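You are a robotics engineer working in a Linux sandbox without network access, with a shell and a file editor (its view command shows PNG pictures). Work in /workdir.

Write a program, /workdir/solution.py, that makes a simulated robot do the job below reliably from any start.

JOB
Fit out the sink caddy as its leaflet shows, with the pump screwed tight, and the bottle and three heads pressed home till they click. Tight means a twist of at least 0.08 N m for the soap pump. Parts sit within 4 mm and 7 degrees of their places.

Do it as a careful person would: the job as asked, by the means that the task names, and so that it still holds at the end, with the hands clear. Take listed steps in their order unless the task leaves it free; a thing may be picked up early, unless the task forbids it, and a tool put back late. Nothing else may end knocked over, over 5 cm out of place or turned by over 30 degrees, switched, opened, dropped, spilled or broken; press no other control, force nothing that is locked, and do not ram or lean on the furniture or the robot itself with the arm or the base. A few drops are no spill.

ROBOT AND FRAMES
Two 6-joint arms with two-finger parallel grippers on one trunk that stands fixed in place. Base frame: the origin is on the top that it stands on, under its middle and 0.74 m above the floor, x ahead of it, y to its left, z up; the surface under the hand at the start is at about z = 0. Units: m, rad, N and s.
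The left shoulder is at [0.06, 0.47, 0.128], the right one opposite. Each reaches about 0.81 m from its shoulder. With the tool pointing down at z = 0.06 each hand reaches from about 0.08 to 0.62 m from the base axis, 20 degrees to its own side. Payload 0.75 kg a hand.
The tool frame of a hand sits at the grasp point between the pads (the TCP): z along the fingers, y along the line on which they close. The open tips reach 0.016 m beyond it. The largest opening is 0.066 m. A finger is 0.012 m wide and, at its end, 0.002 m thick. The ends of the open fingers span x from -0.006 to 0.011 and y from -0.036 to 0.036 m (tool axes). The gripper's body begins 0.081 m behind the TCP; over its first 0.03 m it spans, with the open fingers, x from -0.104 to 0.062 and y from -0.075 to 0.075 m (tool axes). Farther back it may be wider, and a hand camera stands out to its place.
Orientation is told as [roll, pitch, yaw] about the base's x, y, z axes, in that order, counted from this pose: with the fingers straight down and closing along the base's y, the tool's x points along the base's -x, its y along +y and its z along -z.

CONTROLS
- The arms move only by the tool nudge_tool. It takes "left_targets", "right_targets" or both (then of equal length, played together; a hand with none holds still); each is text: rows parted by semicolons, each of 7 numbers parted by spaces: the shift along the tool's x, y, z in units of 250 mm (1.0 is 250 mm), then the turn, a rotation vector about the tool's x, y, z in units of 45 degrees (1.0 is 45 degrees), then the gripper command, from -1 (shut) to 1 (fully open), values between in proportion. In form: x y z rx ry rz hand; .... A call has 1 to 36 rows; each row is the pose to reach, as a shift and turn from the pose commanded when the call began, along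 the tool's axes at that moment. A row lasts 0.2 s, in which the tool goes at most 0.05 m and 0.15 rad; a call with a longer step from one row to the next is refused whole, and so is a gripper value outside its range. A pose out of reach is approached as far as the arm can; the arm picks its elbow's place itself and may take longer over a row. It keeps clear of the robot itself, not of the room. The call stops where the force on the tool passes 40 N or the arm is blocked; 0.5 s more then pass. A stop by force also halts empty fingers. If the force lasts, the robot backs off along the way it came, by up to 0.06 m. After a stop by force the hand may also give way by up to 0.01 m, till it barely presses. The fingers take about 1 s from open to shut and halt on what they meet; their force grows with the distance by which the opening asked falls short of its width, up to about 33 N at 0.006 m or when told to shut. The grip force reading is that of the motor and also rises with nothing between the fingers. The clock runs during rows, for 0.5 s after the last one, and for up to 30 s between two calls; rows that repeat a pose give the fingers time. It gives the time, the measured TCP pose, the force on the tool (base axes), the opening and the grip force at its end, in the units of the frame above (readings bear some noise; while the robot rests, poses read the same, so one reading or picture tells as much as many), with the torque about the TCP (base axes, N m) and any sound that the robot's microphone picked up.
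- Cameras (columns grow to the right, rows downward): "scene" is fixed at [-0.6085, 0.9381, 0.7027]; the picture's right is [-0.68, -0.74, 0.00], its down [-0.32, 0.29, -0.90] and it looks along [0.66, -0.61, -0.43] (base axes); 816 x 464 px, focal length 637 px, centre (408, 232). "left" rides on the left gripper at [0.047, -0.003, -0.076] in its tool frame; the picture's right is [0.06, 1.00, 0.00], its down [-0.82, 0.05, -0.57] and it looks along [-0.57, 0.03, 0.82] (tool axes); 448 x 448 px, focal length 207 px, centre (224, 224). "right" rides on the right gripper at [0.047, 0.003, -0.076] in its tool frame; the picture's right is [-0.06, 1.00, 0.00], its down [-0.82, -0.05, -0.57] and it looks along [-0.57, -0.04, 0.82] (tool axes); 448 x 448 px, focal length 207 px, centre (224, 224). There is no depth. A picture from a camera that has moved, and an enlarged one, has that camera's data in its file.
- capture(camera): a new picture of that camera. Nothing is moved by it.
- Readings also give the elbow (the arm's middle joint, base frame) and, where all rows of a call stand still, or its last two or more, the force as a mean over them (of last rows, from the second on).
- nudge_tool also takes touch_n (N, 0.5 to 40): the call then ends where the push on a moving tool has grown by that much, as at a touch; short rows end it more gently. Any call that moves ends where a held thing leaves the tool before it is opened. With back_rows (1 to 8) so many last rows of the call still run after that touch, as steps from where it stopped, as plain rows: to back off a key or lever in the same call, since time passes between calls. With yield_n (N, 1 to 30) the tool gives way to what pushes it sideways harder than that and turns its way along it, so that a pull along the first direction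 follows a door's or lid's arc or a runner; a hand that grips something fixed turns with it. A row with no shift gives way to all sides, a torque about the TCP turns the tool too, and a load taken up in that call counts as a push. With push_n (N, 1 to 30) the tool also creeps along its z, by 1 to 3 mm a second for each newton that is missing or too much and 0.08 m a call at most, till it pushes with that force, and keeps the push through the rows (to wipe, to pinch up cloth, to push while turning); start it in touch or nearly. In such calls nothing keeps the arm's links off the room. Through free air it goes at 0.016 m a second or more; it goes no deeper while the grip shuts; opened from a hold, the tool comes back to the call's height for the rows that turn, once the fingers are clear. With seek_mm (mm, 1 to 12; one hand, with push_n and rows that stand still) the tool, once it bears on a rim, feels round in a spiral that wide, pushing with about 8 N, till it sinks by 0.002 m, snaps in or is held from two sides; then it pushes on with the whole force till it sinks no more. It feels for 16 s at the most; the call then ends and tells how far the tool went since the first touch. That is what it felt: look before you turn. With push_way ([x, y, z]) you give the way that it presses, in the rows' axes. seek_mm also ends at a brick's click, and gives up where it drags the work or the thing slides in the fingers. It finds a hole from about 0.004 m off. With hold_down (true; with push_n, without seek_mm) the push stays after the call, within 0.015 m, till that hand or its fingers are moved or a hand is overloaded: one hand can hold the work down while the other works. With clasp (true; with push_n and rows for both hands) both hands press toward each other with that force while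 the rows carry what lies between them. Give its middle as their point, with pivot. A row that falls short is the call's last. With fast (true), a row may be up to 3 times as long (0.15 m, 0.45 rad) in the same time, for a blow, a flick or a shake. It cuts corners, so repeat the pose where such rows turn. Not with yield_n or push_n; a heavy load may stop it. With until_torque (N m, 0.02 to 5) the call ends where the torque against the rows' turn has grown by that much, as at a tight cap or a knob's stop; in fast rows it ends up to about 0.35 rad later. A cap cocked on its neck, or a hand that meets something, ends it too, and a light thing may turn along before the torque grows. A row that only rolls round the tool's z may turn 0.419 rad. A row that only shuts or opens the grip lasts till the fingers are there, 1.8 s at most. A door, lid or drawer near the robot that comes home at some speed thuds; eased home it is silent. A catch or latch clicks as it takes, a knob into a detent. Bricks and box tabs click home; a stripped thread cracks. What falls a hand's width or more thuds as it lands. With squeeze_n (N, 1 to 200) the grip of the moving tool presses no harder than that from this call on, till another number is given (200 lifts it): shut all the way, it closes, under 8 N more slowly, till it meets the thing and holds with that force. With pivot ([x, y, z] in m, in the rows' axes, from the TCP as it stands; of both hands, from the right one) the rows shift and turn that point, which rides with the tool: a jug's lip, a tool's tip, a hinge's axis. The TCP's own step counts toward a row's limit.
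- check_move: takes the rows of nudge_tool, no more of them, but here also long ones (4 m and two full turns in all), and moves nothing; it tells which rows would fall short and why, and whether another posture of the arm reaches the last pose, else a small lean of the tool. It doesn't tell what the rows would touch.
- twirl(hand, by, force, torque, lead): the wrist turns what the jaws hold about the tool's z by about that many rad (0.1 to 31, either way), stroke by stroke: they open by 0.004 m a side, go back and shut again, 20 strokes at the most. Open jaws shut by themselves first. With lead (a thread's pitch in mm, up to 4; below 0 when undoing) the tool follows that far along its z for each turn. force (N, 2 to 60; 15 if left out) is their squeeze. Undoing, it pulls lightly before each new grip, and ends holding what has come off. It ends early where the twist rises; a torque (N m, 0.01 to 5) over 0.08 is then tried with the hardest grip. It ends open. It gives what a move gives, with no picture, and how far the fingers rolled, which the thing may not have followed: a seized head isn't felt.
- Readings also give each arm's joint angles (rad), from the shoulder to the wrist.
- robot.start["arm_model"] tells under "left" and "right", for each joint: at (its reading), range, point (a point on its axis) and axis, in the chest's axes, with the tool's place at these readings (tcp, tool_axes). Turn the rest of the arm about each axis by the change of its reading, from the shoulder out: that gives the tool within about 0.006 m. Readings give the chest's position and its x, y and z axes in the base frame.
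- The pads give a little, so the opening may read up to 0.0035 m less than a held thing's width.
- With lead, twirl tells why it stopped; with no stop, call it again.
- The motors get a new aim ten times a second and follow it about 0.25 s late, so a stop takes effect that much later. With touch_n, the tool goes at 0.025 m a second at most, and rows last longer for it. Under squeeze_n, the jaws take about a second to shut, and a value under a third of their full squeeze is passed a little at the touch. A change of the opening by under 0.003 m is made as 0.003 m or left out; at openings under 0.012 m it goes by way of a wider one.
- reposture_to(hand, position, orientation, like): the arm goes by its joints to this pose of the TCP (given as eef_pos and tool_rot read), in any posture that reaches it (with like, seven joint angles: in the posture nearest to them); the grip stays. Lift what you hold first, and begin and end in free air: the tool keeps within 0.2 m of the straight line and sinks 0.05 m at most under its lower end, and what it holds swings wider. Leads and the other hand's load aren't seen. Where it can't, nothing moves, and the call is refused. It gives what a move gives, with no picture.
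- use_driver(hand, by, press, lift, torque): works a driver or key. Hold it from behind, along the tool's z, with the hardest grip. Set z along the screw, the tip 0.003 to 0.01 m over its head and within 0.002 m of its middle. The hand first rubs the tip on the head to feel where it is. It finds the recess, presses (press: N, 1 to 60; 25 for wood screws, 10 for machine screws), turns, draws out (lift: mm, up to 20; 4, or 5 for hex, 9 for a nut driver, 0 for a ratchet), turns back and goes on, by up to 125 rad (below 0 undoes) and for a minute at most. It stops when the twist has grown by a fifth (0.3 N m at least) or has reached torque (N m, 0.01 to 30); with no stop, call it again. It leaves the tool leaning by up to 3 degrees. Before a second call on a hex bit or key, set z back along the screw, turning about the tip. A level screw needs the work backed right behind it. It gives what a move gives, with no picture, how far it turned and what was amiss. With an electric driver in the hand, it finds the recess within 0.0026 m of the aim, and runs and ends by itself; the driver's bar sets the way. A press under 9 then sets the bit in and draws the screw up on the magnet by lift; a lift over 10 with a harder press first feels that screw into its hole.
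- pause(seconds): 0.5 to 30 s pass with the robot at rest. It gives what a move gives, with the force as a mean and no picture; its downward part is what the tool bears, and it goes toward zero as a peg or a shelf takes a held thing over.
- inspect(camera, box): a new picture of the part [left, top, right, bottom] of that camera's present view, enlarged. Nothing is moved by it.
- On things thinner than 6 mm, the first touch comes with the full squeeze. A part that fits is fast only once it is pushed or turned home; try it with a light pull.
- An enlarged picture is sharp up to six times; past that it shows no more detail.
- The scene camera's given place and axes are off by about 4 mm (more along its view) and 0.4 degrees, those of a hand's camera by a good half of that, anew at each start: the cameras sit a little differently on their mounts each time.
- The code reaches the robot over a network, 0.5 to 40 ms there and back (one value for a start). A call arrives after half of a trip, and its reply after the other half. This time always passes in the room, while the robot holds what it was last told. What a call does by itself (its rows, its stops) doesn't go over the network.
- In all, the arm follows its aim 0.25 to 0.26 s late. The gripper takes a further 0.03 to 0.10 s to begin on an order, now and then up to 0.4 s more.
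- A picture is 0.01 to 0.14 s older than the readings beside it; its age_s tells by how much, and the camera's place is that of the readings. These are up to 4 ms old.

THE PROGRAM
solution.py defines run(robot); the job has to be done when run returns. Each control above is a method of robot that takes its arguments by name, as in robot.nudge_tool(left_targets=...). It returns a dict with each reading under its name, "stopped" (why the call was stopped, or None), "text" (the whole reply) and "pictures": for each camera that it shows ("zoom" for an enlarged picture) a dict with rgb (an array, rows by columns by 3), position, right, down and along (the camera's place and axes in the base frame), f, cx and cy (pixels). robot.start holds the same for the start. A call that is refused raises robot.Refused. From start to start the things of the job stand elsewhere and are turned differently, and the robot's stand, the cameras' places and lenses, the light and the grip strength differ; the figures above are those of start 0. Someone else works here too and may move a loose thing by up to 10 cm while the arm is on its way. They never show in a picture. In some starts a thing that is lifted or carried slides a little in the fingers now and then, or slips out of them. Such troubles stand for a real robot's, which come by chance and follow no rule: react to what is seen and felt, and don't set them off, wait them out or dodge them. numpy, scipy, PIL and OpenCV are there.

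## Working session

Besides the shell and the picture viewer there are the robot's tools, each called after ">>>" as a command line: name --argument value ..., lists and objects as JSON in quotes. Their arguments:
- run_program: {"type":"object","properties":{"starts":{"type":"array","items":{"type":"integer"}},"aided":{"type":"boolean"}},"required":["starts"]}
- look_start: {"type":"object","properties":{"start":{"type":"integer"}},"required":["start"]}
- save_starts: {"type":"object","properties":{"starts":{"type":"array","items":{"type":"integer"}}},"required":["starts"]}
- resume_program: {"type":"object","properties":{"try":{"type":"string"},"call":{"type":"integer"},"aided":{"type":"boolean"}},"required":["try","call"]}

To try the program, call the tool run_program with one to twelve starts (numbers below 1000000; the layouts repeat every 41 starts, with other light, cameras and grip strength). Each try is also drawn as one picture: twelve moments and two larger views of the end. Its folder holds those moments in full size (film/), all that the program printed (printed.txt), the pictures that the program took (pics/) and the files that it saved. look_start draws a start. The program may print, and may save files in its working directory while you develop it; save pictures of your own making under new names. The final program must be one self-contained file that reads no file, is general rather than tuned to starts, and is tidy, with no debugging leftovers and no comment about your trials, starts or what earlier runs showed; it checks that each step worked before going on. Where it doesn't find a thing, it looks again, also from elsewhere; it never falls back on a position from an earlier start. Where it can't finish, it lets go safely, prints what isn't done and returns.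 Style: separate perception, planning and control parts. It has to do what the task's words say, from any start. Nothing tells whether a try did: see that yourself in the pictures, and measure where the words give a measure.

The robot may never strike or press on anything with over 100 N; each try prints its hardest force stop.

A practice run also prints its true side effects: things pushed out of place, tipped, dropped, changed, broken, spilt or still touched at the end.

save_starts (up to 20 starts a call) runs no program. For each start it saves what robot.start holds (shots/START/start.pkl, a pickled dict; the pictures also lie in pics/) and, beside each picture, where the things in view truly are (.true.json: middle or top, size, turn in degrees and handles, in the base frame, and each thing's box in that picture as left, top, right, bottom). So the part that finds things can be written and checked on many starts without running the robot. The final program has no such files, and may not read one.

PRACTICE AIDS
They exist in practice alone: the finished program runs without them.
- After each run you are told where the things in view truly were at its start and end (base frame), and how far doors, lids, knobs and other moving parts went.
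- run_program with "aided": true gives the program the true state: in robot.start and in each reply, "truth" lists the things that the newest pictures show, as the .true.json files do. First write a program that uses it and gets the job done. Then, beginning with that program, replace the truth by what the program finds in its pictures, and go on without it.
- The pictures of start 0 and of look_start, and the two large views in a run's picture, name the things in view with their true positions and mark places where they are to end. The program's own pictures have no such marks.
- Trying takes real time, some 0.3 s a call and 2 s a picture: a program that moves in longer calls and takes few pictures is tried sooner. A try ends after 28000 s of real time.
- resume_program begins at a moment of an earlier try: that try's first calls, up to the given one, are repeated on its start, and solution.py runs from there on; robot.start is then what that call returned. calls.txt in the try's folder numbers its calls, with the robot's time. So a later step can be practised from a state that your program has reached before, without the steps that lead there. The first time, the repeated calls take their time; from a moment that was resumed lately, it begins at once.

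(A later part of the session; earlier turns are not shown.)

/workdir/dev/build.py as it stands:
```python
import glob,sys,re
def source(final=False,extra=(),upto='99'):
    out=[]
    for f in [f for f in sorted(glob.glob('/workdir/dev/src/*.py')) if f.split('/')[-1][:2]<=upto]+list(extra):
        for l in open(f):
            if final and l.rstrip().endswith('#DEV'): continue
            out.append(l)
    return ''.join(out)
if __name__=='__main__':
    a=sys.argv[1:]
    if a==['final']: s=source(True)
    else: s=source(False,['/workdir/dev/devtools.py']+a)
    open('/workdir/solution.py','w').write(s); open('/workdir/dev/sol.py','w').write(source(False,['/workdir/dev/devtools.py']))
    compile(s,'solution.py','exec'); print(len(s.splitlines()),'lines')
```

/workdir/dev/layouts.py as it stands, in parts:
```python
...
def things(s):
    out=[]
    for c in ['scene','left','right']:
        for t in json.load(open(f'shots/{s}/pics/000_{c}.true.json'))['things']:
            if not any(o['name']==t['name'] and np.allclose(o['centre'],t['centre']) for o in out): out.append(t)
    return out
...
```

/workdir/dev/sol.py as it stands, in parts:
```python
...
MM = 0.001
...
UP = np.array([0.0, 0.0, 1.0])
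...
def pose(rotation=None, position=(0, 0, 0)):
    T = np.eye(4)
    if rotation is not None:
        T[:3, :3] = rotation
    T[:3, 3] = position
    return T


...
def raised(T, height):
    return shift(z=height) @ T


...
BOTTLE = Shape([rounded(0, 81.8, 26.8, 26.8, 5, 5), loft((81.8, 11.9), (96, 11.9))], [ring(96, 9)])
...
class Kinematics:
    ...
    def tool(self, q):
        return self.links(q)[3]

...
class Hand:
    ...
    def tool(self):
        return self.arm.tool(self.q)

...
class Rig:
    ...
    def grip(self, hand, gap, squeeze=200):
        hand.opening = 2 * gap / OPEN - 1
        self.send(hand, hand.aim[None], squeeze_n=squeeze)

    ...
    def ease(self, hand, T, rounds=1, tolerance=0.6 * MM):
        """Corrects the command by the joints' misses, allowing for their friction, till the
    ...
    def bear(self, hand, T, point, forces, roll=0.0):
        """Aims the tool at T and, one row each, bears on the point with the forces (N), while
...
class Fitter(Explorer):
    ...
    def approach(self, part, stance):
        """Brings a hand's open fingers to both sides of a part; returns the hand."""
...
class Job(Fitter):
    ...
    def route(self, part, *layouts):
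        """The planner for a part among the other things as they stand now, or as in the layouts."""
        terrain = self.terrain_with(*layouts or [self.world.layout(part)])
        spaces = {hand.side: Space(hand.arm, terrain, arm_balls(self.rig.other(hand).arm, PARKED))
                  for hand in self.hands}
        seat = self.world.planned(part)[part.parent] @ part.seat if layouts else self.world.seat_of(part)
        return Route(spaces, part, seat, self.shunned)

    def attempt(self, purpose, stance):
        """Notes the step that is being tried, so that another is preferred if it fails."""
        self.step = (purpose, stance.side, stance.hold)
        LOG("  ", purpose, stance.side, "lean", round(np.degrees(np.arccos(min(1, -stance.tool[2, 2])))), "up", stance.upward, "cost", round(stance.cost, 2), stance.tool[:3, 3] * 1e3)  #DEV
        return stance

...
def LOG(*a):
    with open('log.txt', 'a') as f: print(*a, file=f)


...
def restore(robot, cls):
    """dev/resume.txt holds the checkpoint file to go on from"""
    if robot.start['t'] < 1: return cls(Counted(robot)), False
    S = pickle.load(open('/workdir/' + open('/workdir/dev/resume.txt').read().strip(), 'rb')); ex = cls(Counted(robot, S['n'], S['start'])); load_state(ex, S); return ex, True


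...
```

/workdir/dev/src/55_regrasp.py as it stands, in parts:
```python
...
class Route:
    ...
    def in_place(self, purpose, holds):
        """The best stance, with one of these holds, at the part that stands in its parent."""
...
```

>>> resume_program --try "056_start4" --call 557 --aided true

```text
start 4: the program ran to its end; ended at 900 s after 93 calls; force stops 0; side effects: none; picture: runs/058_start4/film.png
truly, at the start (base frame, m): sink caddy middle [0.244, 0.101, 0.021], turned 90.0 degrees; caddy divider middle [0.462, 0.402, 0.032], turned -87.0 degrees; caddy divider middle [0.465, 0.357, 0.032], turned -87.0 degrees; washing-up pad middle [0.25, 0.399, 0.013], turned 66.0 degrees; washing-up pad middle [0.005, 0.113, 0.013], turned 107.0 degrees; washing-up pad middle [0.127, 0.303, 0.013], turned 36.0 degrees; dish brush handle middle [0.387, -0.2, 0.054], turned -80.0 degrees; cup brush handle middle [0.411, -0.268, 0.064], turned -55.0 degrees; dish soap bottle middle [0.117, 0.059, 0.027], turned 136.0 degrees; soap pump middle [0.378, 0.17, 0.017], turned 42.0 degrees; pump head middle [0.135, -0.168, 0.011], turned 147.0 degrees; cup brush head middle [0.273, -0.09, 0.02], turned -5.0 degrees; packing block middle [0.465, 0.357, 0.034], turned -87.0 degrees; caddy leaflet middle [0.569, 0.025, 0.133], turned -89.0 degrees
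truly, at the end (base frame, m): sink caddy middle [0.243, 0.101, 0.021], turned 90.0 degrees; caddy divider middle [0.243, 0.096, 0.038], turned 90.0 degrees; caddy divider middle [0.242, 0.062, 0.038], turned -90.0 degrees; washing-up pad middle [0.25, 0.399, 0.013], turned 66.0 degrees; washing-up pad middle [0.005, 0.113, 0.013], turned 107.0 degrees; washing-up pad middle [0.127, 0.303, 0.013], turned 36.0 degrees; dish brush handle middle [0.387, -0.2, 0.054], turned -80.0 degrees; cup brush handle middle [0.411, -0.268, 0.064], turned -55.0 degrees; dish soap bottle middle [0.242, -0.013, 0.058], turned 179.0 degrees; soap pump middle [0.242, -0.013, 0.083], turned 160.0 degrees; pump head middle [0.135, -0.168, 0.011], turned 147.0 degrees; dish brush head middle [0.003, -0.228, 0.022], turned 25.0 degrees; cup brush head middle [0.273, -0.09, 0.02], turned -5.0 degrees; caddy leaflet middle [0.569, 0.025, 0.133], turned -89.0 degrees; packing block middle [0.464, 0.355, 0.034], turned -87.0 degrees
```

```bash
cd /workdir && cut -c1-220 runs/058_start4/log.txt
```

```text
TRUTH start [([0.243, -0.012, 0.059], 179.0, 0)] [238.27 -34.55 209.23] [ 0.4 -0.3  0. ] latches 0
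   turning [0.05 0.04]
  [1] pump sup 0.85 seen 250 moved [-0.2  1.3 -5.4] mm [-0.4  0.6 -0.1] deg
   call 561 check_move None {'every row is in reach': ''}
  [2] pump sup 0.95 seen 240 moved [-0.2 -0.  -0.2] mm [-0.2  0.4  0. ] deg
   eased in [ 0.67  0.22 -0.2 ] [ 1.8  4.3 -0.3]
TRUTH gripped [([0.243, -0.013, 0.06], 179.0, 0)] [245.95 -12.59 116.76] [ 1.28  3.38 -0.16] latches 0
TRUTH pull [([0.243, -0.012, 0.068], 180.0, 1)] [246.19 -12.69 125.17] [ 1.2  0.3 -2.8] latches 0
  press 5 [245.87 -12.68 116.16] [0.64 2.51 9.1 ]
  press 10 [245.38 -13.34 116.08] [0.07 0.92 9.31]
  press 14 [245.53 -13.17 116.06] [-0.21 -0.21 13.87]
  press 18 [245.25 -12.65 114.98] [ 0.35  2.2  16.3 ]
  press 22 [245.16 -12.48 114.86] [-0.33  0.72 20.1 ]
TRUTH down [([0.242, -0.013, 0.058], 179.0, 0)] [244.84 -12.98 115.06] [-0.22 -0.29 -1.41] latches 0
TRUTH pull [([0.243, -0.012, 0.071], 179.0, 0)] [245.96 -11.95 127.74] [1.3 3.4 0.8] latches 0
  press 5 [246.06 -12.63 115.99] [0.79 2.44 8.55]
  press 10 [245.86 -12.64 115.97] [-0.87 -0.22  8.14]
  press 14 [245.76 -12.74 115.77] [-0.67 -1.36 13.11]
  press 18 [245.75 -12.77 115.66] [-0.66 -0.5  16.53]
  press 22 [245.23 -12.67 114.26] [-0.27  1.25 18.38]
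TRUTH down [([0.242, -0.013, 0.058], 179.0, 0)] [245.16 -12.54 114.38] [-0.32 -0.16  1.59] latches 0
TRUTH pull [([0.243, -0.013, 0.072], 179.0, 0)] [245.69 -12.7  128.96] [-1.   1.1 -2.8] latches 0
  press 5 [245.94 -11.98 115.56] [0.21 1.09 5.58]
  press 10 [245.76 -12.25 115.48] [ 0.39  0.56 11.88]
  press 14 [245.75 -12.36 115.37] [-0.24 -0.05 13.24]
  press 18 [245.64 -12.4  115.16] [-0.2   0.76 17.08]
  press 22 [245.45 -12.57 113.47] [ 0.53  2.64 18.87]
TRUTH down [([0.243, -0.013, 0.058], 179.0, 0)] [245.46 -12.65 113.58] [1.31 2.63 3.37] latches 0
TRUTH pull [([0.243, -0.012, 0.078], 179.0, 1)] [245.31 -12.17 134.26] [-1.7 -2.4 -1.6] latches 0
  press 5 [245.35 -12.38 114.96] [0.37 1.97 3.44]
  press 10 [245.43 -12.2  114.74] [ 0.52  1.62 11.66]
  press 14 [245.23 -12.68 114.66] [ 0.68  1.94 15.2 ]
  press 18 [245.14 -12.76 114.56] [-0.4  -0.13 15.88]
  press 22 [245.05 -12.77 113.26] [ 0.58  2.6  18.22]
TRUTH down [([0.242, -0.013, 0.058], 179.0, 0)] [245.03 -13.   113.34] [-0.39 -0.3   0.62] latches 0
TRUTH pull [([0.243, -0.013, 0.087], 179.0, 0)] [246.11 -13.07 141.74] [-1.6 -3.2 -0.3] latches 0
  press 5 [245.54 -12.47 114.17] [1.19 2.45 7.68]
  press 10 [245.35 -12.37 114.07] [ 0.29  1.67 11.79]
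  press 14 [245.44 -12.16 113.96] [ 0.39  1.4  15.71]
  press 18 [245.14 -12.49 112.65] [ 0.34  1.91 15.77]
  press 22 [245.14 -12.49 112.65] [ 0.09  1.29 20.99]
TRUTH down [([0.242, -0.013, 0.058], 179.0, 0)] [245.14 -12.78 112.77] [-0.05 -0.01  1.84] latches 0
TRUTH opened [([0.242, -0.013, 0.058], 179.0, 0)] [245.15 -12.77 112.77] [-0.31 -0.07  0.39] latches 0
```

```bash
cd /workdir && cat dev/src/55_regrasp.py; cat > dev/x13.py <<'EOF'
def TRUTH(job, tag, side='right'):
    r = job.rig.robot.capture(camera='scene'); h = job.rig.hands[side]
    LOG('TRUTH', tag, [(t['centre'], t['yaw'], t['tilt']) for t in r['truth'] if t['name'] in ('dish soap bottle', 'soap pump')], h.tool[:3, 3] * 1e3, h.force, 'latches', job.rig.latches)


def run(robot):
    job, _ = restore(robot, Job); W = job.world; rig = job.rig; rig.latches = 0
    pump = W.things['pump']; bottle = W.things['bottle']; TRUTH(job, 'start')
    st = job.attempt('x', job.route(bottle).in_place('reseat', bottle.kind.holds))
    hand = job.approach(bottle, st)
    rig.grip(hand, 0); T = hand.tool; TRUTH(job, 'gripped', hand.side)
    for top in (0, 8):
        for h in (top / 2, top): rig.ease(hand, raised(T, h * MM), 2)
        TRUTH(job, 'pull', hand.side)
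        for h in (top / 2, 0, 0): rig.ease(hand, raised(T, h * MM), 1)
        for f in (5, 10, 14, 18, 22, 26):
            T1 = raised(T, hand.tool[2, 3] - T[2, 3]); rig.bear(hand, T1, bottle.pose[:3, 3], np.tile(-f * UP, (4, 1))); LOG('  press', f, hand.tool[:3, 3] * 1e3, hand.force)
        rig.bear(hand, T1, T1[:3, 3], np.tile(-1 * UP, (4, 1))); TRUTH(job, 'down', hand.side)
        if rig.latches: break
    rig.grip(hand, 0.066); TRUTH(job, 'opened', hand.side)
EOF
python3 dev/build.py dev/x13.py
```

```text
# ======================================================================================
# Planning: which hand takes a part how, and where it changes its grip on the way
# ======================================================================================

REGRASP_COST = 1.2


@dataclass
class Stance:
    """A hand's pose at a part that rests at `place`; upward tells the way in and out (see Kinematics.backed)."""
    side: str
    hold: Hold
    tool: np.ndarray
    place: np.ndarray
    upward: float
    cost: float


class Stances:
    """The best stance for each of some places and each of some (side, hold) options."""

    def __init__(self, spaces, options, places, symmetries, lift, lean_cost):
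        self.options, self.places = options, np.array(places)
        self.cost = np.full((len(places), len(options)), np.inf)
        self.choices = {}
        for k, (side, hold) in enumerate(options):
            turned = self.places[:, None] @ symmetries
            costs, upward = rate_stances(spaces[side], hold, turned @ hold.tool, lift, lean_cost)
            best = np.arange(len(places)), costs.argmin(1)
            self.cost[:, k] = costs[best] + hold.cost
            self.choices[k] = turned[best], upward[best]

    def stance(self, place, option):
        (side, hold), (turned, upward) = self.options[option], self.choices[option]
        return Stance(side, hold, turned[place] @ hold.tool, turned[place], upward[place], self.cost[place, option])


def rate_stances(space, hold, tools, lift, lean_cost):
    """The cost of each tool pose (infinite where it won't do) and the best way in to it."""
    size, tools = tools.shape[:-2], tools.reshape(-1, 4, 4)
    cost, upward = np.full(len(tools), np.inf), np.zeros(len(tools))
    space = space.with_gap(hold.gap)
    left = np.flatnonzero((tools[:, 2, 2] < -0.3) & (np.abs(tools[:, 2, 1]) < 0.55))
    q, room = space.arm.solve(tools[left])
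    room = np.minimum(room, space.arm.solve(raised(tools[left], lift))[1])
    good = room > 0.03
    good[good] = space.allows(q[good], 1.5 * MM)
    left, q, room = left[good], q[good], room[good]
    plain = lean_cost * np.arccos(np.minimum(-tools[left, 2, 2], 1)) ** 2 + 2 * np.maximum(0.25 - room, 0) \
        + 0.5 * ~space.allows(q, 3.5 * MM) + 0.2 * ~space.allows(q, 8 * MM) \
        + 0.06 * q[:, 3] ** 2 + 0.15 * np.maximum(q[:, 1], 0) ** 2 + 2 * np.abs(tools[left, 2, 1]) \
        + 1.2 * np.maximum(0.75 - q[:, 2] + space.arm.crook, 0)
    for way in (0.0, 0.5, 1.0):
        good = np.isinf(cost[left])
        for distance, margin in ((HOVER, 5 * MM), (45 * MM, 2 * MM), (20 * MM, 1.5 * MM)):
            there, room = space.arm.solve(space.arm.backed(tools[left[good]], distance, way))
            good[good] = (room > 0.02) & (np.abs(there - q[good]).max(1) < 1.0) & space.allows(there, margin)
        cost[left[good]], upward[left[good]] = plain[good] + 0.4 * way, way
    return cost.reshape(size), upward.reshape(size)


def open_spots(terrain):
    """Spots of open table, the roomiest and most central first."""
    spots = np.array([(x, y, 0) for x in np.arange(0.1, 0.52, 0.035) for y in np.arange(-0.42, 0.43, 0.035)])
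    room = sum(terrain.height(spots, margin) < 3 * MM for margin in (44 * MM, 60 * MM, 80 * MM))
    chosen = []
    for k in np.argsort(np.abs(spots[:, 1]) + np.abs(spots[:, 0] - 0.25) - room):
        if room[k] and all(length(spots[k] - other) > 0.09 for other in chosen):
            chosen.append(spots[k])
    return chosen


def free_places(terrain, kind):
    """Poses in which a part may be set down on open table."""
    places, chosen = [], open_spots(terrain)
    for rest in kind.rests[:kind.stable]:
        rest = shift(*-apply(rest, kind.shape.centre)[:2]) @ rest
        yaws = np.arange(0, 360 / kind.repeats(rest), 30) * DEG
        places += [shift(*spot) @ spin(2, yaw) @ rest for spot in chosen[:16] for yaw in yaws]
    places = np.array(places).reshape(-1, 4, 4)
    return places[terrain.clears(raised(places, 20 * MM), skin_of(kind.shape, 14 * MM), 15 * MM)] if len(places) else places


def hands_apart(first, second):
    """Whether two holds on the same part leave room for both hands."""
    solids = Solids.joined([PALM.solids.placed(first.tool, 14 * MM)]
                           + [FINGER.solids.placed(T, 4 * MM) for T in finger_poses(first.tool, first.gap)])
    points = np.vstack([hand_points(round(second.gap, 3), 6 * MM), skin_of(PALM, 14 * MM)])
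    return solids.distance(apply(second.tool, points)).min() > 0


class Route:
    """Plans a part's way to its seat. spaces: the room for each arm without the part itself."""

    def __init__(self, spaces, part, seat, shunned):
        self.spaces, self.part, self.kind, self.shunned = spaces, part, part.kind, shunned
        self.options = [(side, hold) for side in SIDES for hold in self.kind.holds]
        self.seat = seat

    @cached_property
    def finishes(self):
        return self.at_seat(self.options)

    def at_seat(self, options):
        return Stances(self.spaces, options, [self.seat], self.kind.symmetries, self.part.entry - 2 * MM, 0.8)

    def penalty(self, purpose, options):
        return np.array([self.shunned.get((purpose, side, hold), 0.0) for side, hold in options])

    @cached_property
    def starts(self):
        return Stances(self.spaces, self.options, [self.part.pose], self.kind.symmetries, self.part.depth, 0.25)

    def blocked(self):
        return not np.isfinite(self.starts.cost).any()

    def from_rest(self):
        """The stance in which to pick the part up where it is now."""
        costs = self.starts.cost[0] + self.penalty("pick", self.options)
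        return self.starts.stance(0, self.onward(self.options, costs, self.finishes)[0])

    def aside(self, options, costs):
        """Which of the options is best for setting the part down on open table, and the stance there."""
        usable = np.flatnonzero(np.isfinite(costs))
        cost, index, _, stance = self.by_table([options[k] for k in usable], costs[usable])
        if not np.isfinite(cost):
            raise Trouble(f"there is no room for the {self.part.name}")
        return usable[index], stance()

    def from_hand(self, side, hold):
        """Where to take the part that is held thus: ("seat", stance), ("table", stance) or
        ("hand", (giver's stance, taker's stance))."""
        options = [(side, hold)]
        return self.onward(options, np.zeros(1), self.at_seat(options))[1:]

    def for_turning(self):
        """A stance from straight above from which the hand can turn the seated part all round."""
        hold = min(self.kind.holds, key=lambda hold: hold.tool[2, 2])
        hold = Hold(shift(z=3 * MM) @ hold.tool, hold.width)
        place = shift(*self.part.pose[:2, 3], self.seat[2, 3] + 5 * MM)
        stances = Stances(self.spaces, [(side, hold) for side in SIDES], [place], self.kind.symmetries, 0.0, 0.0)
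        costs = stances.cost[0] + self.penalty("turn", stances.options)
        for k, side in enumerate(SIDES):
            space = self.spaces[side].with_gap(OPEN)
            costs[k] += 5 * np.mean(~space.allows(space.arm.solve(place @ self.kind.symmetries @ hold.tool)[0], 2 * MM))
        LOG("   turning", costs)  #DEV
        if not np.isfinite(costs.min()):
            raise Trouble(f"no hand can reach the {self.part.name} from above")
        return stances.stance(0, np.argmin(costs))

    def roll_span(self, side, q):
        """Between which rolls of the wrist, on either side of the present one, the hand is free."""
        rolls = np.linspace(-2.8, 2.8, 57)
        free = self.spaces[side].with_gap(OPEN).allows(np.c_[np.tile(q[:5], (len(rolls), 1)), rolls], 2 * MM)
        blocked = rolls[~free]
        low, high = blocked[blocked < q[5]].max(initial=-2.9) + 0.1, blocked[blocked >= q[5]].min(initial=2.9) - 0.1
        if high - low < 0.5:
            raise Trouble(f"there is no room to turn the {self.part.name}")
        return low, high

    def in_place(self, purpose, holds):
        """The best stance, with one of these holds, at the part that stands in its parent."""
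        options = [(side, hold) for side in SIDES for hold in holds]
        stances = Stances(self.spaces, options, [self.part.pose], self.kind.symmetries, 0.0, 0.8)
        costs = stances.cost[0] + self.penalty(purpose, options)
        if not np.isfinite(costs.min()):
            raise Trouble(f"no hand can get at the {self.part.name} again")
        return stances.stance(0, np.argmin(costs))

    def onward(self, options, costs, finishes):
        """The best of the options that have these costs so far, and its next destination."""
        direct = costs + finishes.cost[0] + self.penalty("seat", options)
        first = int(np.argmin(direct))
        plans = [(direct[first], first, "seat", lambda: finishes.stance(0, first))]
        usable = np.flatnonzero(np.isfinite(costs))
        if len(usable) and direct[first] > costs.min() + REGRASP_COST + self.finishes.cost.min():
            change = self.by_table if self.kind.stable else self.by_hand
            cost, index, purpose, stance = change([options[k] for k in usable], costs[usable])
            plans.append((cost, usable[index], purpose, stance))
        cost, index, purpose, stance = min(plans, key=lambda plan: plan[0])
        if not np.isfinite(cost):
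            raise Trouble(f"no way was found to bring the {self.part.name} to its place")
        LOG("   route", self.part.name, purpose, round(cost, 2))  #DEV
        return index, purpose, stance()

    def remaining(self):
        return self.finishes.cost[0] + self.penalty("seat", self.options)

    @cached_property
    def places(self):
        return free_places(self.spaces["left"].terrain, self.kind)

    def on_table(self, options):
        return Stances(self.spaces, options, self.places, self.kind.symmetries, 8 * MM, 0.25)

    def by_table(self, options, costs):
        if not len(self.places):
            return np.inf, 0, "table", None
        first = self.on_table(options)
        so_far = costs + first.cost + self.penalty("table", options) + REGRASP_COST
        last = np.flatnonzero(np.isfinite(self.remaining()))
        ahead = (self.on_table([self.options[k] for k in last]).cost + self.remaining()[last]).min(1, initial=np.inf)
        if (so_far + ahead[:, None]).min() > costs.min() + 2 * REGRASP_COST + 2.0:
            steps = self.on_table(self.options).cost
            for _ in range(2):
                in_hand = (steps + ahead[:, None]).min(0) + REGRASP_COST
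                ahead = np.minimum(ahead, (steps + in_hand).min(1))
        place, index = np.unravel_index(np.argmin(so_far + ahead[:, None]), so_far.shape)
        return so_far[place, index] + ahead[place], index, "table", lambda: first.stance(place, index)

    def by_hand(self, options, costs):
        places = np.array([shift(x, y, z) @ spin(2, yaw * DEG) @ spin(0, lean * DEG)
                           for x, y, z in ((0.26, 0, 0.17), (0.2, 0, 0.21), (0.32, 0, 0.22))
                           for yaw in range(0, 360, 30) for lean in (-25, 0, 25)])
        unturned, remaining = np.eye(4)[None], self.remaining()
        takers = [(side, Hold(S @ hold.tool, hold.width), cost) for (side, hold), cost in zip(self.options, remaining)
                  for S in self.kind.symmetries if np.isfinite(cost)]
        giving = Stances(self.spaces, options, places, unturned, 0.0, 0.2)
        taking = Stances(self.spaces, [taker[:2] for taker in takers], places, unturned, 0.0, 0.2)
        total = (costs + giving.cost)[:, :, None] + (taking.cost + [taker[2] for taker in takers])[:, None] + REGRASP_COST
        for (i, (side, hold)), (j, (other, taken, _)) in itertools.product(enumerate(options), enumerate(takers)):
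            if np.isfinite(total[:, i, j]).any() and (side == other or not hands_apart(hold, taken)):
                total[:, i, j] = np.inf
        for flat in np.argsort(total, axis=None)[:200]:
            place, i, j = np.unravel_index(flat, total.shape)
            pair = giving.stance(place, i), taking.stance(place, j)
            if np.isfinite(total[place, i, j]) and not pair[0].upward + pair[1].upward:
                arms = [self.spaces[s.side].arm for s in pair]
                gaps = ball_gaps(*(arm_balls(arm, arm.solve(s.tool)[0]) for arm, s in zip(arms, pair)))
                if min(gaps[:8].min(), gaps[:, :8].min()) > 0.03:
                    return total[place, i, j], i, "hand", lambda: pair
        return np.inf, 0, "hand", None
2824 lines
```

>>> resume_program --try "056_start4" --call 557 --aided true

```text
start 4: the program ran to its end; ended at 830 s after 24 calls; force stops 0; side effects: none; picture: runs/059_start4/film.png
truly, at the start (base frame, m): sink caddy middle [0.244, 0.101, 0.021], turned 90.0 degrees; caddy divider middle [0.462, 0.402, 0.032], turned -87.0 degrees; caddy divider middle [0.465, 0.357, 0.032], turned -87.0 degrees; washing-up pad middle [0.25, 0.399, 0.013], turned 66.0 degrees; washing-up pad middle [0.005, 0.113, 0.013], turned 107.0 degrees; washing-up pad middle [0.127, 0.303, 0.013], turned 36.0 degrees; dish brush handle middle [0.387, -0.2, 0.054], turned -80.0 degrees; cup brush handle middle [0.411, -0.268, 0.064], turned -55.0 degrees; dish soap bottle middle [0.117, 0.059, 0.027], turned 136.0 degrees; soap pump middle [0.378, 0.17, 0.017], turned 42.0 degrees; pump head middle [0.135, -0.168, 0.011], turned 147.0 degrees; cup brush head middle [0.273, -0.09, 0.02], turned -5.0 degrees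; packing block middle [0.465, 0.357, 0.034], turned -87.0 degrees; caddy leaflet middle [0.569, 0.025, 0.133], turned -89.0 degrees
truly, at the end (base frame, m): sink caddy middle [0.243, 0.101, 0.021], turned 90.0 degrees; caddy divider middle [0.243, 0.096, 0.038], turned 90.0 degrees; caddy divider middle [0.242, 0.062, 0.038], turned -90.0 degrees; washing-up pad middle [0.25, 0.399, 0.013], turned 66.0 degrees; washing-up pad middle [0.005, 0.113, 0.013], turned 107.0 degrees; washing-up pad middle [0.127, 0.303, 0.013], turned 36.0 degrees; dish brush handle middle [0.387, -0.2, 0.054], turned -80.0 degrees; cup brush handle middle [0.411, -0.268, 0.064], turned -55.0 degrees; dish soap bottle middle [0.242, -0.012, 0.058], turned 179.0 degrees; soap pump middle [0.242, -0.012, 0.083], turned 161.0 degrees; pump head middle [0.135, -0.168, 0.011], turned 147.0 degrees; dish brush head middle [0.003, -0.228, 0.022], turned 25.0 degrees; cup brush head middle [0.273, -0.09, 0.02], turned -5.0 degrees; caddy leaflet middle [0.569, 0.025, 0.133], turned -89.0 degrees; packing block middle [0.464, 0.355, 0.034], turned -87.0 degrees
```

```bash
cd /workdir && cut -c1-220 runs/059_start4/log.txt
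```

```text
TRUTH start [([0.243, -0.012, 0.059], 179.0, 0), ([0.243, -0.012, 0.084], 161.0, 0)] [238.27 -34.55 209.23] [ 0.4 -0.3  0. ] latches 0
   x right lean 2 up 0.0 cost 0.08 [245.47 -11.61  74.75]
  [1] bottle sup 1.00 seen 130 moved [ 0.6 -0.5  0.4] mm [-0.2 -0.6  0.1] deg
   call 561 check_move None {'every row is in reach': ''}
  [2] bottle sup 1.00 seen 108 moved [ 0.2  0.2 -0.1] mm [ 0.3 -0.1  0. ] deg
   eased in [ 0.18  0.03 -0.5 ] [0.2 0.4 0.2]
TRUTH gripped [([0.243, -0.012, 0.059], 179.0, 1), ([0.243, -0.012, 0.084], 161.0, 1)] [245.96 -11.96  73.17] [0.18 0.63 2.68] latches 0
TRUTH pull [([0.243, -0.012, 0.059], 179.0, 1), ([0.243, -0.012, 0.084], 161.0, 1)] [245.96 -11.96  73.17] [0.18 0.63 2.68] latches 0
  press 5 [245.87 -11.98  72.97] [0.4  1.22 9.09]
  press 10 [245.87 -12.06  72.87] [ 0.   -0.35 10.31]
   call 574 nudge_tool None {'heard': 'snap'}
  press 14 [244.97 -12.13  71.78] [-0.42 -0.6  15.03]
  press 18 [244.85 -12.18  71.66] [-0.18  0.78 21.1 ]
  press 22 [244.76 -12.19  71.65] [-0.38  0.01 24.87]
  press 26 [244.76 -12.19  71.65] [-0.48  0.46 27.46]
TRUTH down [([0.242, -0.012, 0.058], 179.0, 0), ([0.242, -0.012, 0.083], 161.0, 0)] [244.87 -12.15  71.68] [-1.71 -3.76  3.58] latches 1
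TRUTH opened [([0.242, -0.012, 0.058], 179.0, 0), ([0.242, -0.012, 0.083], 161.0, 0)] [244.96 -12.24  71.68] [0.42 1.13 0.63] latches 1
```

```bash
cd /workdir
for s in 1 3 5 6 7 22; do echo "== $s"; grep -n "TROUBLE" runs/056_start$s/log.txt | cut -c1-150; done; grep -n -B32 "TROUBLE" runs/056_start1/log.txt | cut -c1-140 | grep -v "confirm\|caddy sup\|check_move"
```

```text
== 1
94:TROUBLE 213 there is no free way for the arm
491:TROUBLE 798 the blue pad does not sit right yet
== 3
59:TROUBLE 168 no way was found to bring the second divider to its place
76:TROUBLE 228 no way was found to bring the second divider to its place
149:TROUBLE 395 the bottle is not where it was expected
219:TROUBLE 534 the pump is not where it was expected
579:TROUBLE 1091 the blue pad does not sit right yet
== 5
154:TROUBLE 307 stopped in row 4 (left hand): the force on the tool passed its limit at 42 N (the readings are from after the stop); the commanded pos
301:TROUBLE 599 stopped in row 3 (right hand): the force on the tool passed its limit at 40 N (the readings are from after the stop); the commanded po
507:TROUBLE 923 the fingers did not get hold of the blue pad
583:TROUBLE 1117 the yellow pad is not where it was expected
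== 6
252:TROUBLE 430 the pump head is not where it was expected
322:TROUBLE 605 the fingers met something on their way in
== 7
142:TROUBLE 286 the pump is not where it was expected
600:TROUBLE 999 the red pad does not sit right yet
== 22
148:TROUBLE 307 stopped in row 6 (left hand): the held thing left the tool; the commanded pose is now the measured one
391:TROUBLE 729 the dish head is not where it was expected
536:TROUBLE 1032 the blue pad does not sit right yet
604:TROUBLE 1161 the yellow pad does not sit right yet
62-  [15] second divider sup 1.00 seen 102 moved [-0.  -0.7 -0. ] mm [-1.2  0.4 -0.1] deg
63-   eased in [ 0.08 -0.1  -1.02] [-0.3 -0.7  0. ]
64-   grasp gap 0.0028
65-  [16] second divider in the hand sup 0.99 seen 140 moved [-0.2 -0.1  0.2] mm [ 0.9 -0.3  0.1] deg
66-CHECKPOINT picked 179 t 277.3 cpu 31
67-   route second divider seat 1.48
68-   seat left lean 42 up 0.0 cost 1.48 [ 325.05 -100.1    66.32]
69-  [17] second divider in the hand sup 0.99 seen 140 moved [ 0.1 -0.  -0.1] mm [ 0.1 -0.2  0.3] deg
72-  [20] second divider sup 0.98 seen 684 moved [0.  0.  0.8] mm [-0.1 -0.7  0.3] deg
73-   at 4.0 [-0.62 -0.25 32.09] [ 1.3 -7.6 -0.8]
74-   at 0.0 [ 0.22  0.28 37.91] [-1.1  5.4 -0.8]
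75-   at -3.0 [ 0.29 -0.18 30.96] [ 0.4 -0.6  0.1]
76-   bear 2.5 [-0.02  0.83 27.85] [-0.1  3.5 -2.7] 0.0028
77-   bear 2.0 [-0.81  0.72 24.41] [ 0.5 -0.2 -0.6] 0.0028
78-   bear 2.0 [-1.29  0.59 15.18] [ 0.9  1.  -1.5] 0.0028
79-   bear 2.0 [-1.39  0.94 11.75] [-0.7  4.  -0.7] 0.0028
80-   bear 2.0 [-1.41  0.52  6.54] [ 0.6 -3.9 -0.3] 0.0028
81-   bear 2.0 [-1.78  1.11  0.9 ] [ 2.  -5.3  0.4] 0.0028
82-   bear 2.0 [-1.06  0.55  0.72] [-0.3  3.4  2.1] 0.0028
83-   bear 3.5 [-0.57  0.51  0.72] [ 0.1 -2.8  9.2] 0.0028
84-   bear 0.5 [-0.63  0.81  0.81] [-0.24  2.02 -0.3 ] 0.0028
85-  [21] snap down
88-  [24] second divider sup 0.98 seen 509 moved [ 0.4  0.3 -0. ] mm [ 0.5 -0.3  0.2] deg
89-   misfit [0.38 0.53 0.8 ]
90-CHECKPOINT released 212 t 325.6 cpu 33
91-CHECKPOINT bottle 212 t 325.6 cpu 33
92-   route bottle seat 0.74
93-   pick left lean 48 up 0.0 cost 0.24 [175.15 145.73  28.82]
94:TROUBLE 213 there is no free way for the arm
--
459-  [123] blue pad in the hand sup 0.95 seen 118 moved [-0.   0.2 -0.2] mm [-0.4  0.3 -0.1] deg
460-CHECKPOINT picked 755 t 1107.3 cpu 80
461-   route blue pad seat 0.13
462-   seat left lean 15 up 0.0 cost 0.13 [328.87 -43.23  87.66]
463-  [124] blue pad in the hand sup 0.98 seen 120 moved [-0.  0.  0.] mm [-0.2  0.2  0.2] deg
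466-  [127] blue pad sup 0.86 seen 707 moved [-0.1 -0.7  1.7] mm [ 0.6  0.1 -0.3] deg
467-   at 4.0 [ 0.34 -0.12 62.67] [-2.6  5.3 -1.7]
468-   at 0.0 [-0.2  -1.55 55.97] [-1.2  0.9  0.3]
469-   at -3.0 [ 0.17  0.09 50.27] [ 3.7 -5.5  0.3]
470-   bear 2.0 [-0.94 -0.78 39.78] [ 1.5 -3.   0.8] 0.0388
471-   bear 2.0 [-1.19  0.69 28.56] [ 2.4 -3.6  1. ] 0.0388
472-   bear 2.0 [-0.3   2.12 21.34] [ 0.1 -0.1  0.2] 0.0388
473-   bear 2.0 [ 1.48  0.37 19.34] [-0.3  1.5  0.5] 0.0388
474-   bear 2.0 [-1.07 -0.44 16.57] [ 0.  -0.4  0.4] 0.0388
475-   bear 2.0 [-1.37  0.82 14.27] [-0.4  1.  -0.3] 0.0388
476-   bear 2.0 [-0.31  0.24 12.67] [-0.8  1.7 -0.2] 0.0388
477-   bear 2.0 [-0.38 -0.15 10.77] [-0.5  1.  -0.3] 0.0388
478-   bear 2.0 [0.6 0.8 8.6] [-1.5  2.5 -0.6] 0.0388
479-   bear 2.0 [ 0.38 -1.73  7.19] [ 0.6 -0.7  0.6] 0.0388
480-   bear 2.0 [-0.29  0.66  1.52] [-0.6  0.4 -0.1] 0.0388
481-   bear 2.0 [ 0.04 -0.09  0.41] [-0.6  1.2  1.7] 0.0388
482-   bear 2.0 [ 0.3  -1.35  0.19] [-1.5  1.3  1.1] 0.0388
483-   bear 3.5 [-2.59 -3.   -1.08] [ 0.2 -2.2  4.8] 0.0388
484-   bear 2.9 [-1.6  -2.39 -1.76] [-0.3 -2.4  4. ] 0.0388
485-  [128] snap down
488-  [131] blue pad sup 0.89 seen 570 moved [ 1.2 -1.6  0.2] mm [-3.  -2.  -1.1] deg
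489-   misfit [0.06 3.29 4.34]
490-CHECKPOINT released 798 t 1180.7 cpu 82
491:TROUBLE 798 the blue pad does not sit right yet
```

```bash
cd /workdir && cat dev/src/50_space.py dev/src/80_explore.py
```

```text
# ======================================================================================
# Planning: free space, paths and viewpoints
# ======================================================================================

PARKED = np.array([0.0, -0.35, 1.6, 0.0, 1.85, 0.0])
JOINT_COST = np.array([1.2, 1.2, 1.0, 0.6, 0.6, 0.5])
HAND_BALLS = np.array([[0, 0, -5, 42], [0, 0, -45, 62], [0, 50, -82, 38], [0, -50, -82, 38],
                       [40, 0, -83, 30], [-60, 0, -118, 42], [-98, 0, -118, 40], [-8, 0, -120, 45],
                       [-8, 0, -165, 45], [0, 0, -200, 45]]) * MM


@lru_cache(None)
def skin_of(shape, spacing):
    return shape.skin(spacing)[0]


@lru_cache(None)
def hand_points(gap, spacing):
    finger = skin_of(FINGER, spacing)
    return np.vstack([apply(T, finger) for T in finger_poses(np.eye(4), gap)])


def arm_balls(arm, q):
    """Centres and radii of balls around the upper arm (4), the forearm (4) and the hand."""
    upper, fore, _, tool = arm.links(q)
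    along = np.outer([0.0, 0.09, 0.18, 0.27], UP)
    centres = np.concatenate([apply(upper, along), apply(fore, along), apply(tool, HAND_BALLS[:, :3])], -2)
    return centres, np.r_[[0.07] * 4, [0.055] * 4, HAND_BALLS[:, 3]]


def ball_gaps(first, second):
    (a, a_radii), (b, b_radii) = first, second
    return length(a[..., :, None, :] - b[..., None, :, :]) - a_radii[:, None] - b_radii


class Terrain:
    """A height map of the table with everything on it. Without edges the table is unexplored."""
    CELL, CORNER, SIZE = 2 * MM, np.array([-0.4, -0.9]), np.array([650, 900])

    def __init__(self, placed, edges):
        right, left = edges or NARROWEST
        x, y = np.meshgrid(*(self.CORNER[i] + self.CELL * np.arange(self.SIZE[i]) for i in (0, 1)),
                           indexing="ij", sparse=True)
        self.heights = np.where((x > 0.78) | (y < right - 0.025), 0.9, 0.22 * (y > left + 0.02)).astype(np.float32)
        if edges is None:
            self.heights = np.maximum(self.heights, np.clip(2 * (x - 0.33), 0.14, 0.28)).astype(np.float32)
        for shape, T in placed:
            for cloud, planes in zip(shape.clouds, shape.solids.placed(T, MM).pieces()):
                self.draw(apply(T, cloud), planes)
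        self.grown = {}

    def cells(self, points):
        return np.clip(((points[..., :2] - self.CORNER) / self.CELL + 0.5).astype(int), 0, self.SIZE - 1)

    def draw(self, cloud, planes):
        low, high = self.cells(cloud.min(0) - 2 * MM), self.cells(cloud.max(0) + 2 * MM) + 1
        x, y = (self.CORNER[i] + self.CELL * np.arange(low[i], high[i]) for i in (0, 1))
        top = np.full((len(x), len(y)), np.inf)
        bottom = -top
        for a, b, c, d in planes:
            level = -(a * x[:, None] + b * y + d) / (c if abs(c) > 1e-6 else 1e-6)
            if c > -1e-6:
                top = np.minimum(top, level)
            else:
                bottom = np.maximum(bottom, level)
        patch = self.heights[low[0]:high[0], low[1]:high[1]]
        patch[...] = np.maximum(patch, np.where(top > bottom, top - MM, 0))

    def height(self, points, margin):
        """The greatest height within margin of each point."""
        size = 2 * int(margin / self.CELL + 0.25) + 1
        if size not in self.grown:
            self.grown[size] = cv2.dilate(self.heights, cv2.getStructuringElement(cv2.MORPH_ELLIPSE, (size, size)))
        cells = self.cells(points)
        return self.grown[size][cells[..., 0], cells[..., 1]]

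    def clears(self, poses, points, margin):
        """For each of the poses, whether the points that it carries keep the margin."""
        free = np.ones(len(poses), bool)
        for some in np.array_split(np.arange(len(poses)), len(poses) * len(points) // 100000 + 1):
            placed = apply(poses[some], points)
            free[some] = np.all(placed[..., 2] > self.height(placed, margin) + margin, axis=-1)
        return free


class Space:
    """The room in which one arm may move, with its fingers this far apart and perhaps a load
    (its shape and its pose in the tool frame). other holds the balls around the other arm."""

    def __init__(self, arm, terrain, other=None, gap=OPEN, load=None):
        self.arm, self.terrain, self.other, self.gap, self.load = arm, terrain, other, round(gap, 3), load

    def with_gap(self, gap):
        return Space(self.arm, self.terrain, self.other, gap, self.load)

    def spares_robot(self, q, margin):
        centres, radii = arm_balls(self.arm, q)
        free = ball_gaps((centres[:, :4], radii[:4]), (centres[:, 8:], radii[8:])).min((1, 2)) > 0.01
        from_foot = np.min(length(centres[:, 8:] - apply(self.arm.base, -0.12 * UP)) - radii[8:], 1)
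        free &= from_foot > min(16 * margin, 0.14)
        if self.other is not None:
            free &= ball_gaps((centres, radii), self.other).min((1, 2)) > 0.02
        return free

    def fits_arm(self, q, margin):
        upper, fore = self.arm.links(q)[:2]
        return self.terrain.clears(fore, skin_of(FOREARM, 30 * MM), max(margin, 14 * MM)) \
            & self.terrain.clears(upper, UPPER_ARM.points[4:], 6 * MM)

    def fits_hand(self, q, margin):
        spacing, tool = 6 * MM if margin < 6 * MM else 14 * MM, self.arm.tool(q)
        free = self.terrain.clears(tool, hand_points(self.gap, spacing), margin)
        free[free] = self.terrain.clears(tool[free], skin_of(PALM, 14 * MM), max(margin, 6 * MM))
        if self.load:
            free[free] = self.terrain.clears(tool[free], apply(self.load[1], skin_of(self.load[0], spacing)), margin)
        return free

    def allows(self, q, margin):
        free = self.spares_robot(q, margin)
        for check in (self.fits_hand, self.fits_arm):
            free[free] = check(q[free], margin)
        return free

    def escape(self, start):
        """A short way from a cramped posture to a free one, on which nothing gets worse."""
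        for shoulder, elbow in ((-1, 0), (-0.5, -0.5), (0, -1), (0.4, -1), (1, -1.6)):
            way = start + 0.02 * np.arange(20)[:, None] * [0, shoulder, elbow, 0, 0, 0]
            free = np.array([check(way, 4 * MM) for check in (self.spares_robot, self.fits_hand, self.fits_arm)])
            end = np.argmax(free.all(0))
            if free[:, end].all() and free[free[:, 0], :end].all() and (free[2, 0] or shoulder >= 0):
                return way[:end + 1]
        raise Trouble("the arm is hemmed in")

    def passable(self, waypoints, margin):
        """Whether the way is free; the margin may be narrower close to its two ends."""
        q = densely(waypoints, 0.025)
        tips = self.arm.tool(q)[:, :3, 3]
        near = np.minimum(*(np.maximum(length(tips - tips[i]), 0.3 * length(q - q[i])) for i in (0, -1))) < 0.04
        return all(self.allows(some, keep).all() for some, keep in (
            (q[~near][::5], margin), (q[~near], margin), (q[near], min(margin, 4 * MM))))

    def path(self, start, goal):
        """Waypoints from start to goal: straight if possible, else lifted, else by a detour."""
        *escape, start = self.escape(start)
        lifts = [0.0, 0.08, 0.18, 0.32, 0.5]
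        ways = [[start, lifted(start, a), lifted(goal, b), goal] for a in lifts for b in lifts]
        chance = np.random.default_rng(0)
        for _ in range(150):
            a, b, share = chance.uniform(0.05, 0.5), chance.uniform(0.05, 0.5), chance.uniform(0, 1, 6)
            middle = start + (goal - start) * share
            middle[1:3] += (PARKED[1:3] - middle[1:3]) * chance.uniform(0.2, 1.1)
            ways.append([start, lifted(start, a), middle, lifted(goal, b), goal])
        ways.sort(key=lambda way: travel(np.diff(way, axis=0)).sum())
        for margin, way in itertools.product((16 * MM, 9 * MM, 5 * MM), ways):
            if self.passable(way, margin):
                return densely([*escape, *way], 0.02)
        raise Trouble("there is no free way for the arm")


def lifted(q, by):
    return q - by * np.array([0, 1, 0, 0, 0, 0])


def travel(change):
    return length(change * JOINT_COST)


def densely(waypoints, step):
    waypoints = np.array(waypoints)
    along = np.r_[0, np.cumsum(travel(np.diff(waypoints, axis=0)) + 1e-9)]
    at = np.union1d(np.linspace(0, along[-1], int(along[-1] / step) + 2), along)
    return np.stack([np.interp(at, along, column) for column in waypoints.T], -1)


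def viewpoints(space, point, distances, tilts, margin=20 * MM):
    """Postures that show the point in the part of the hand camera's picture that the fingers
    leave free, with their camera poses. tilts are angles of sight from the vertical."""
    quarter = np.arange(12) * 30 * DEG
    heading, tilt, roll, distance = np.array([
        (h, t, r, d) for t in tilts for h in (quarter if t else [0.0]) for r in quarter for d in distances]).T
    sight = spin(2, heading) @ spin(1, tilt) @ spin(2, roll) @ DOWNWARD
    tools = sight @ spin(1, 8 * DEG)
    tools[:, :3, 3] = point - sight[:, :3, 2] * distance[:, None] - tools[:, :3, :3] @ space.arm.mount[:3, 3]
    q, room = space.arm.solve(tools)
    q, tools = q[room > 0.1], tools[room > 0.1]
    free = space.allows(q, margin)
    return q[free], tools[free] @ space.arm.mount


def best_view(space, q_now, points, blockers, beside=None):
    """A posture that shows the points from the side, past the blockers. beside is the place of
    another camera whose line of sight should be crossed."""
    centre = points.mean(0)
    q, cameras = viewpoints(space, centre, (0.2, 0.27, 0.35, 0.45, 0.56), np.array([25, 45, 60, 72]) * DEG)
    if not len(q):
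        raise Trouble("there is no place to look from")
    eyes, which = np.unique(cameras[:, :3, 3].round(4), axis=0, return_inverse=True)
    sight = unit(eyes - centre)
    merit = 3 * np.array([1 - blockers.hide(points, eye).mean() for eye in eyes]) \
        - 1.5 * length(eyes - centre) - np.abs(sight[:, 2] - 0.55)
    if beside is not None:
        merit += length(np.cross(sight, unit(beside - centre)))
    return q[np.argmax(merit[which] - 0.12 * travel(q - q_now))]


# ======================================================================================
# Control: moving about and looking
# ======================================================================================

class Explorer:
    """Moves the arms through free space and keeps the model of the table up to date."""

    def __init__(self, robot):
        self.rig, self.world = Rig(robot), World()
        self.hands = list(self.rig.hands.values())
        self.surveys = 0
        self.remap()

    def carrier(self):
        return next((hand for hand in self.hands if hand.load), None)

    def loads(self, *without):
        return [hand.load.part.shape.solids.placed(hand.tool @ hand.load.pose, 0.7 * MM)
                for hand in self.hands if hand.load and hand.load.part not in without]

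    def blockers(self, *without):
        return self.world.solids(*without) + self.loads(*without)

    def terrain_with(self, *layouts):
        """The terrain of the layouts (thing: pose or None) taken together."""
        placed = [(POLE, np.eye(4))] + [(FOOT_GUARD, hand.arm.base) for hand in self.hands]
        placed += [(thing.shape, T) for layout in layouts for thing, T in layout.items() if T is not None]
        return Terrain(placed, self.world.edges)

    def remap(self):
        self.terrain = self.terrain_with(self.world.layout())

    def space(self, hand):
        other = self.rig.other(hand)
        load = hand.load and (hand.load.part.shape, hand.load.pose)
        return Space(hand.arm, self.terrain, arm_balls(other.arm, other.q), max(hand.gap, 0), load)

    def go(self, hand, q):
        if hand.adrift:
            self.rig.set_aim(hand, hand.q - hand.arm.droop(hand.q)[0])
        if travel(q - hand.q) > 0.03:
            self.rig.follow(hand, self.space(hand).path(hand.q, q))

    def go_to(self, hand, T):
        self.go(hand, hand.arm.reach(T[None])[0])

    def reached(self, hand, q):
        """Like go, for a posture that can be done without."""
        try:
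            self.go(hand, q)
        except Trouble as trouble:
            LOG("   not reached:", trouble)  #DEV
            return False
        return True

    def rise(self):
        for hand in self.hands:
            self.rig.set_aim(hand, lifted(hand.q, 0.03))
            self.rig.follow(hand, densely([hand.q, lifted(hand.q, 0.25)], 0.02))
        for hand in self.hands:
            self.go(hand, PARKED)

    def survey(self, hand, variant):
        """Overviews of this arm's half of the table: per station a plain and two enlarged ones."""
        sign = 1 if hand.side == "left" else -1
        found = []
        for x, y in ((0.1, 0.42), (0.31, 0.42), (0.52, 0.42), (0.52, 0.14), (0.31, 0.14), (0.1, 0.14)):
            point = np.array([x + 0.05 * np.sin(2 * variant), sign * (y - 0.1 * np.sin(variant)), 0.02])
            q, cameras = viewpoints(self.space(hand), point, (0.36, 0.42), np.array([0, 12, 24, 34]) * DEG)
            cost = 0.15 * travel(q - hand.q) + angle_between(cameras[:, :3, 3] - point, UP) \
                + 2 * np.abs(cameras[:, variant % 2, 0])
            if len(q) and self.reached(hand, q[np.argmin(cost)]):
                station = self.rig.station(hand.side)
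                station.robot = Solids.joined([station.robot, *self.loads()])
                found.append([self.rig.picture(station, box) for box in (None, (0, 0, 236, 236), (212, 0, 448, 236))])
        self.go(hand, PARKED)
        return found

    def study_caddy(self, hand, caddy, sightings, taken):
        """Views the caddy in widely different postures; returns its pose after calibrating."""
        arms = {h.side: h.arm for h in self.hands}
        top = apply(caddy, RIM * UP)
        q, cameras = viewpoints(self.space(hand), top, (0.22, 0.32, 0.44), np.array([0, 20, 38, 50]) * DEG)
        worth = (0.6 + 0.4 * np.abs(cameras[:, :3, 0] @ caddy[:3, 0])) / length(cameras[:, :3, 3] - top) ** 0.3
        chosen = [q[np.argmax(worth)]]
        while len(chosen) < 11:
            chosen.append(q[np.argmax(travel(q[:, None] - chosen).min(1) * worth)])
        while chosen:
            index = np.argmin(travel(np.array(chosen) - hand.q)) if len(chosen) < 11 else 0
            if not self.reached(hand, chosen.pop(index)):
                continue
            station = self.rig.station(hand.side)
            known = sum(s.side == hand.side for s in sightings) >= 2
            outline = apply(caddy, CADDY.points * [1.1, 1.3, 1])
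            views = [self.rig.close_up(station, outline) if known else self.rig.picture(station)]
            KEPT.append(views)  #DEV
            taken.append(views)
            sighting = locate_on_caddy(views, caddy, known)
            if sighting:
                sightings.append(sighting)
                caddy = calibrate(arms, sightings, caddy)[0]
        self.go(hand, PARKED)
        return caddy

    def overviews(self):
        """Overviews of the whole table, from other viewpoints each time."""
        self.surveys += 1
        return [views for hand in self.hands for views in self.survey(hand, self.surveys - 1)]

    def get_bearings(self):
        """Finds the caddy and calibrates both arms. Returns the overviews."""
        for _ in range(4):
            overviews = self.overviews()
            caddy = find_caddy(overviews)
            if caddy is None:
                continue
            sightings, taken = [], list(overviews)
            for hand in self.hands:
                caddy = self.study_caddy(hand, caddy, sightings, taken)
            for reaches in ([5, 3, 2, 1.5], [2.5, 1.5, 1.2]):
                for views in taken:
                    self.rig.locate(views[0].station)
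                sightings = [s for s in (sight_caddy(views, caddy, np.array(reaches) * MM) for views in taken) if s]
                caddy, misses = calibrate({h.side: h.arm for h in self.hands}, sightings, caddy)
            LOG("calibration", [sum(s.side == side for s in sightings) for side in SIDES], misses.round(1))  #DEV
            if all(sum(s.side == side and miss < 7 for s, miss in zip(sightings, misses)) >= 8 for side in SIDES):
                for views in overviews:
                    self.rig.locate(views[0].station)
                self.world.caddy.pose = caddy
                return overviews
            for hand in self.hands:
                hand.arm.set_errors(np.zeros(18))
        raise Trouble("the caddy was not found")

    def take_stock(self, overviews):
        """Updates the model from these overviews, and from further ones if something is missing."""
        held = [hand.load.part for hand in self.hands if hand.load]
        missing = self.world.take_stock(overviews, held)
        dump(self.rig, overviews, "st%d.pkl" % self.surveys, caddy=self.world.caddy.pose)  #DEV
        self.remap()
        if missing:
            self.world.take_stock(overviews + self.overviews(), held)
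            self.remap()
```

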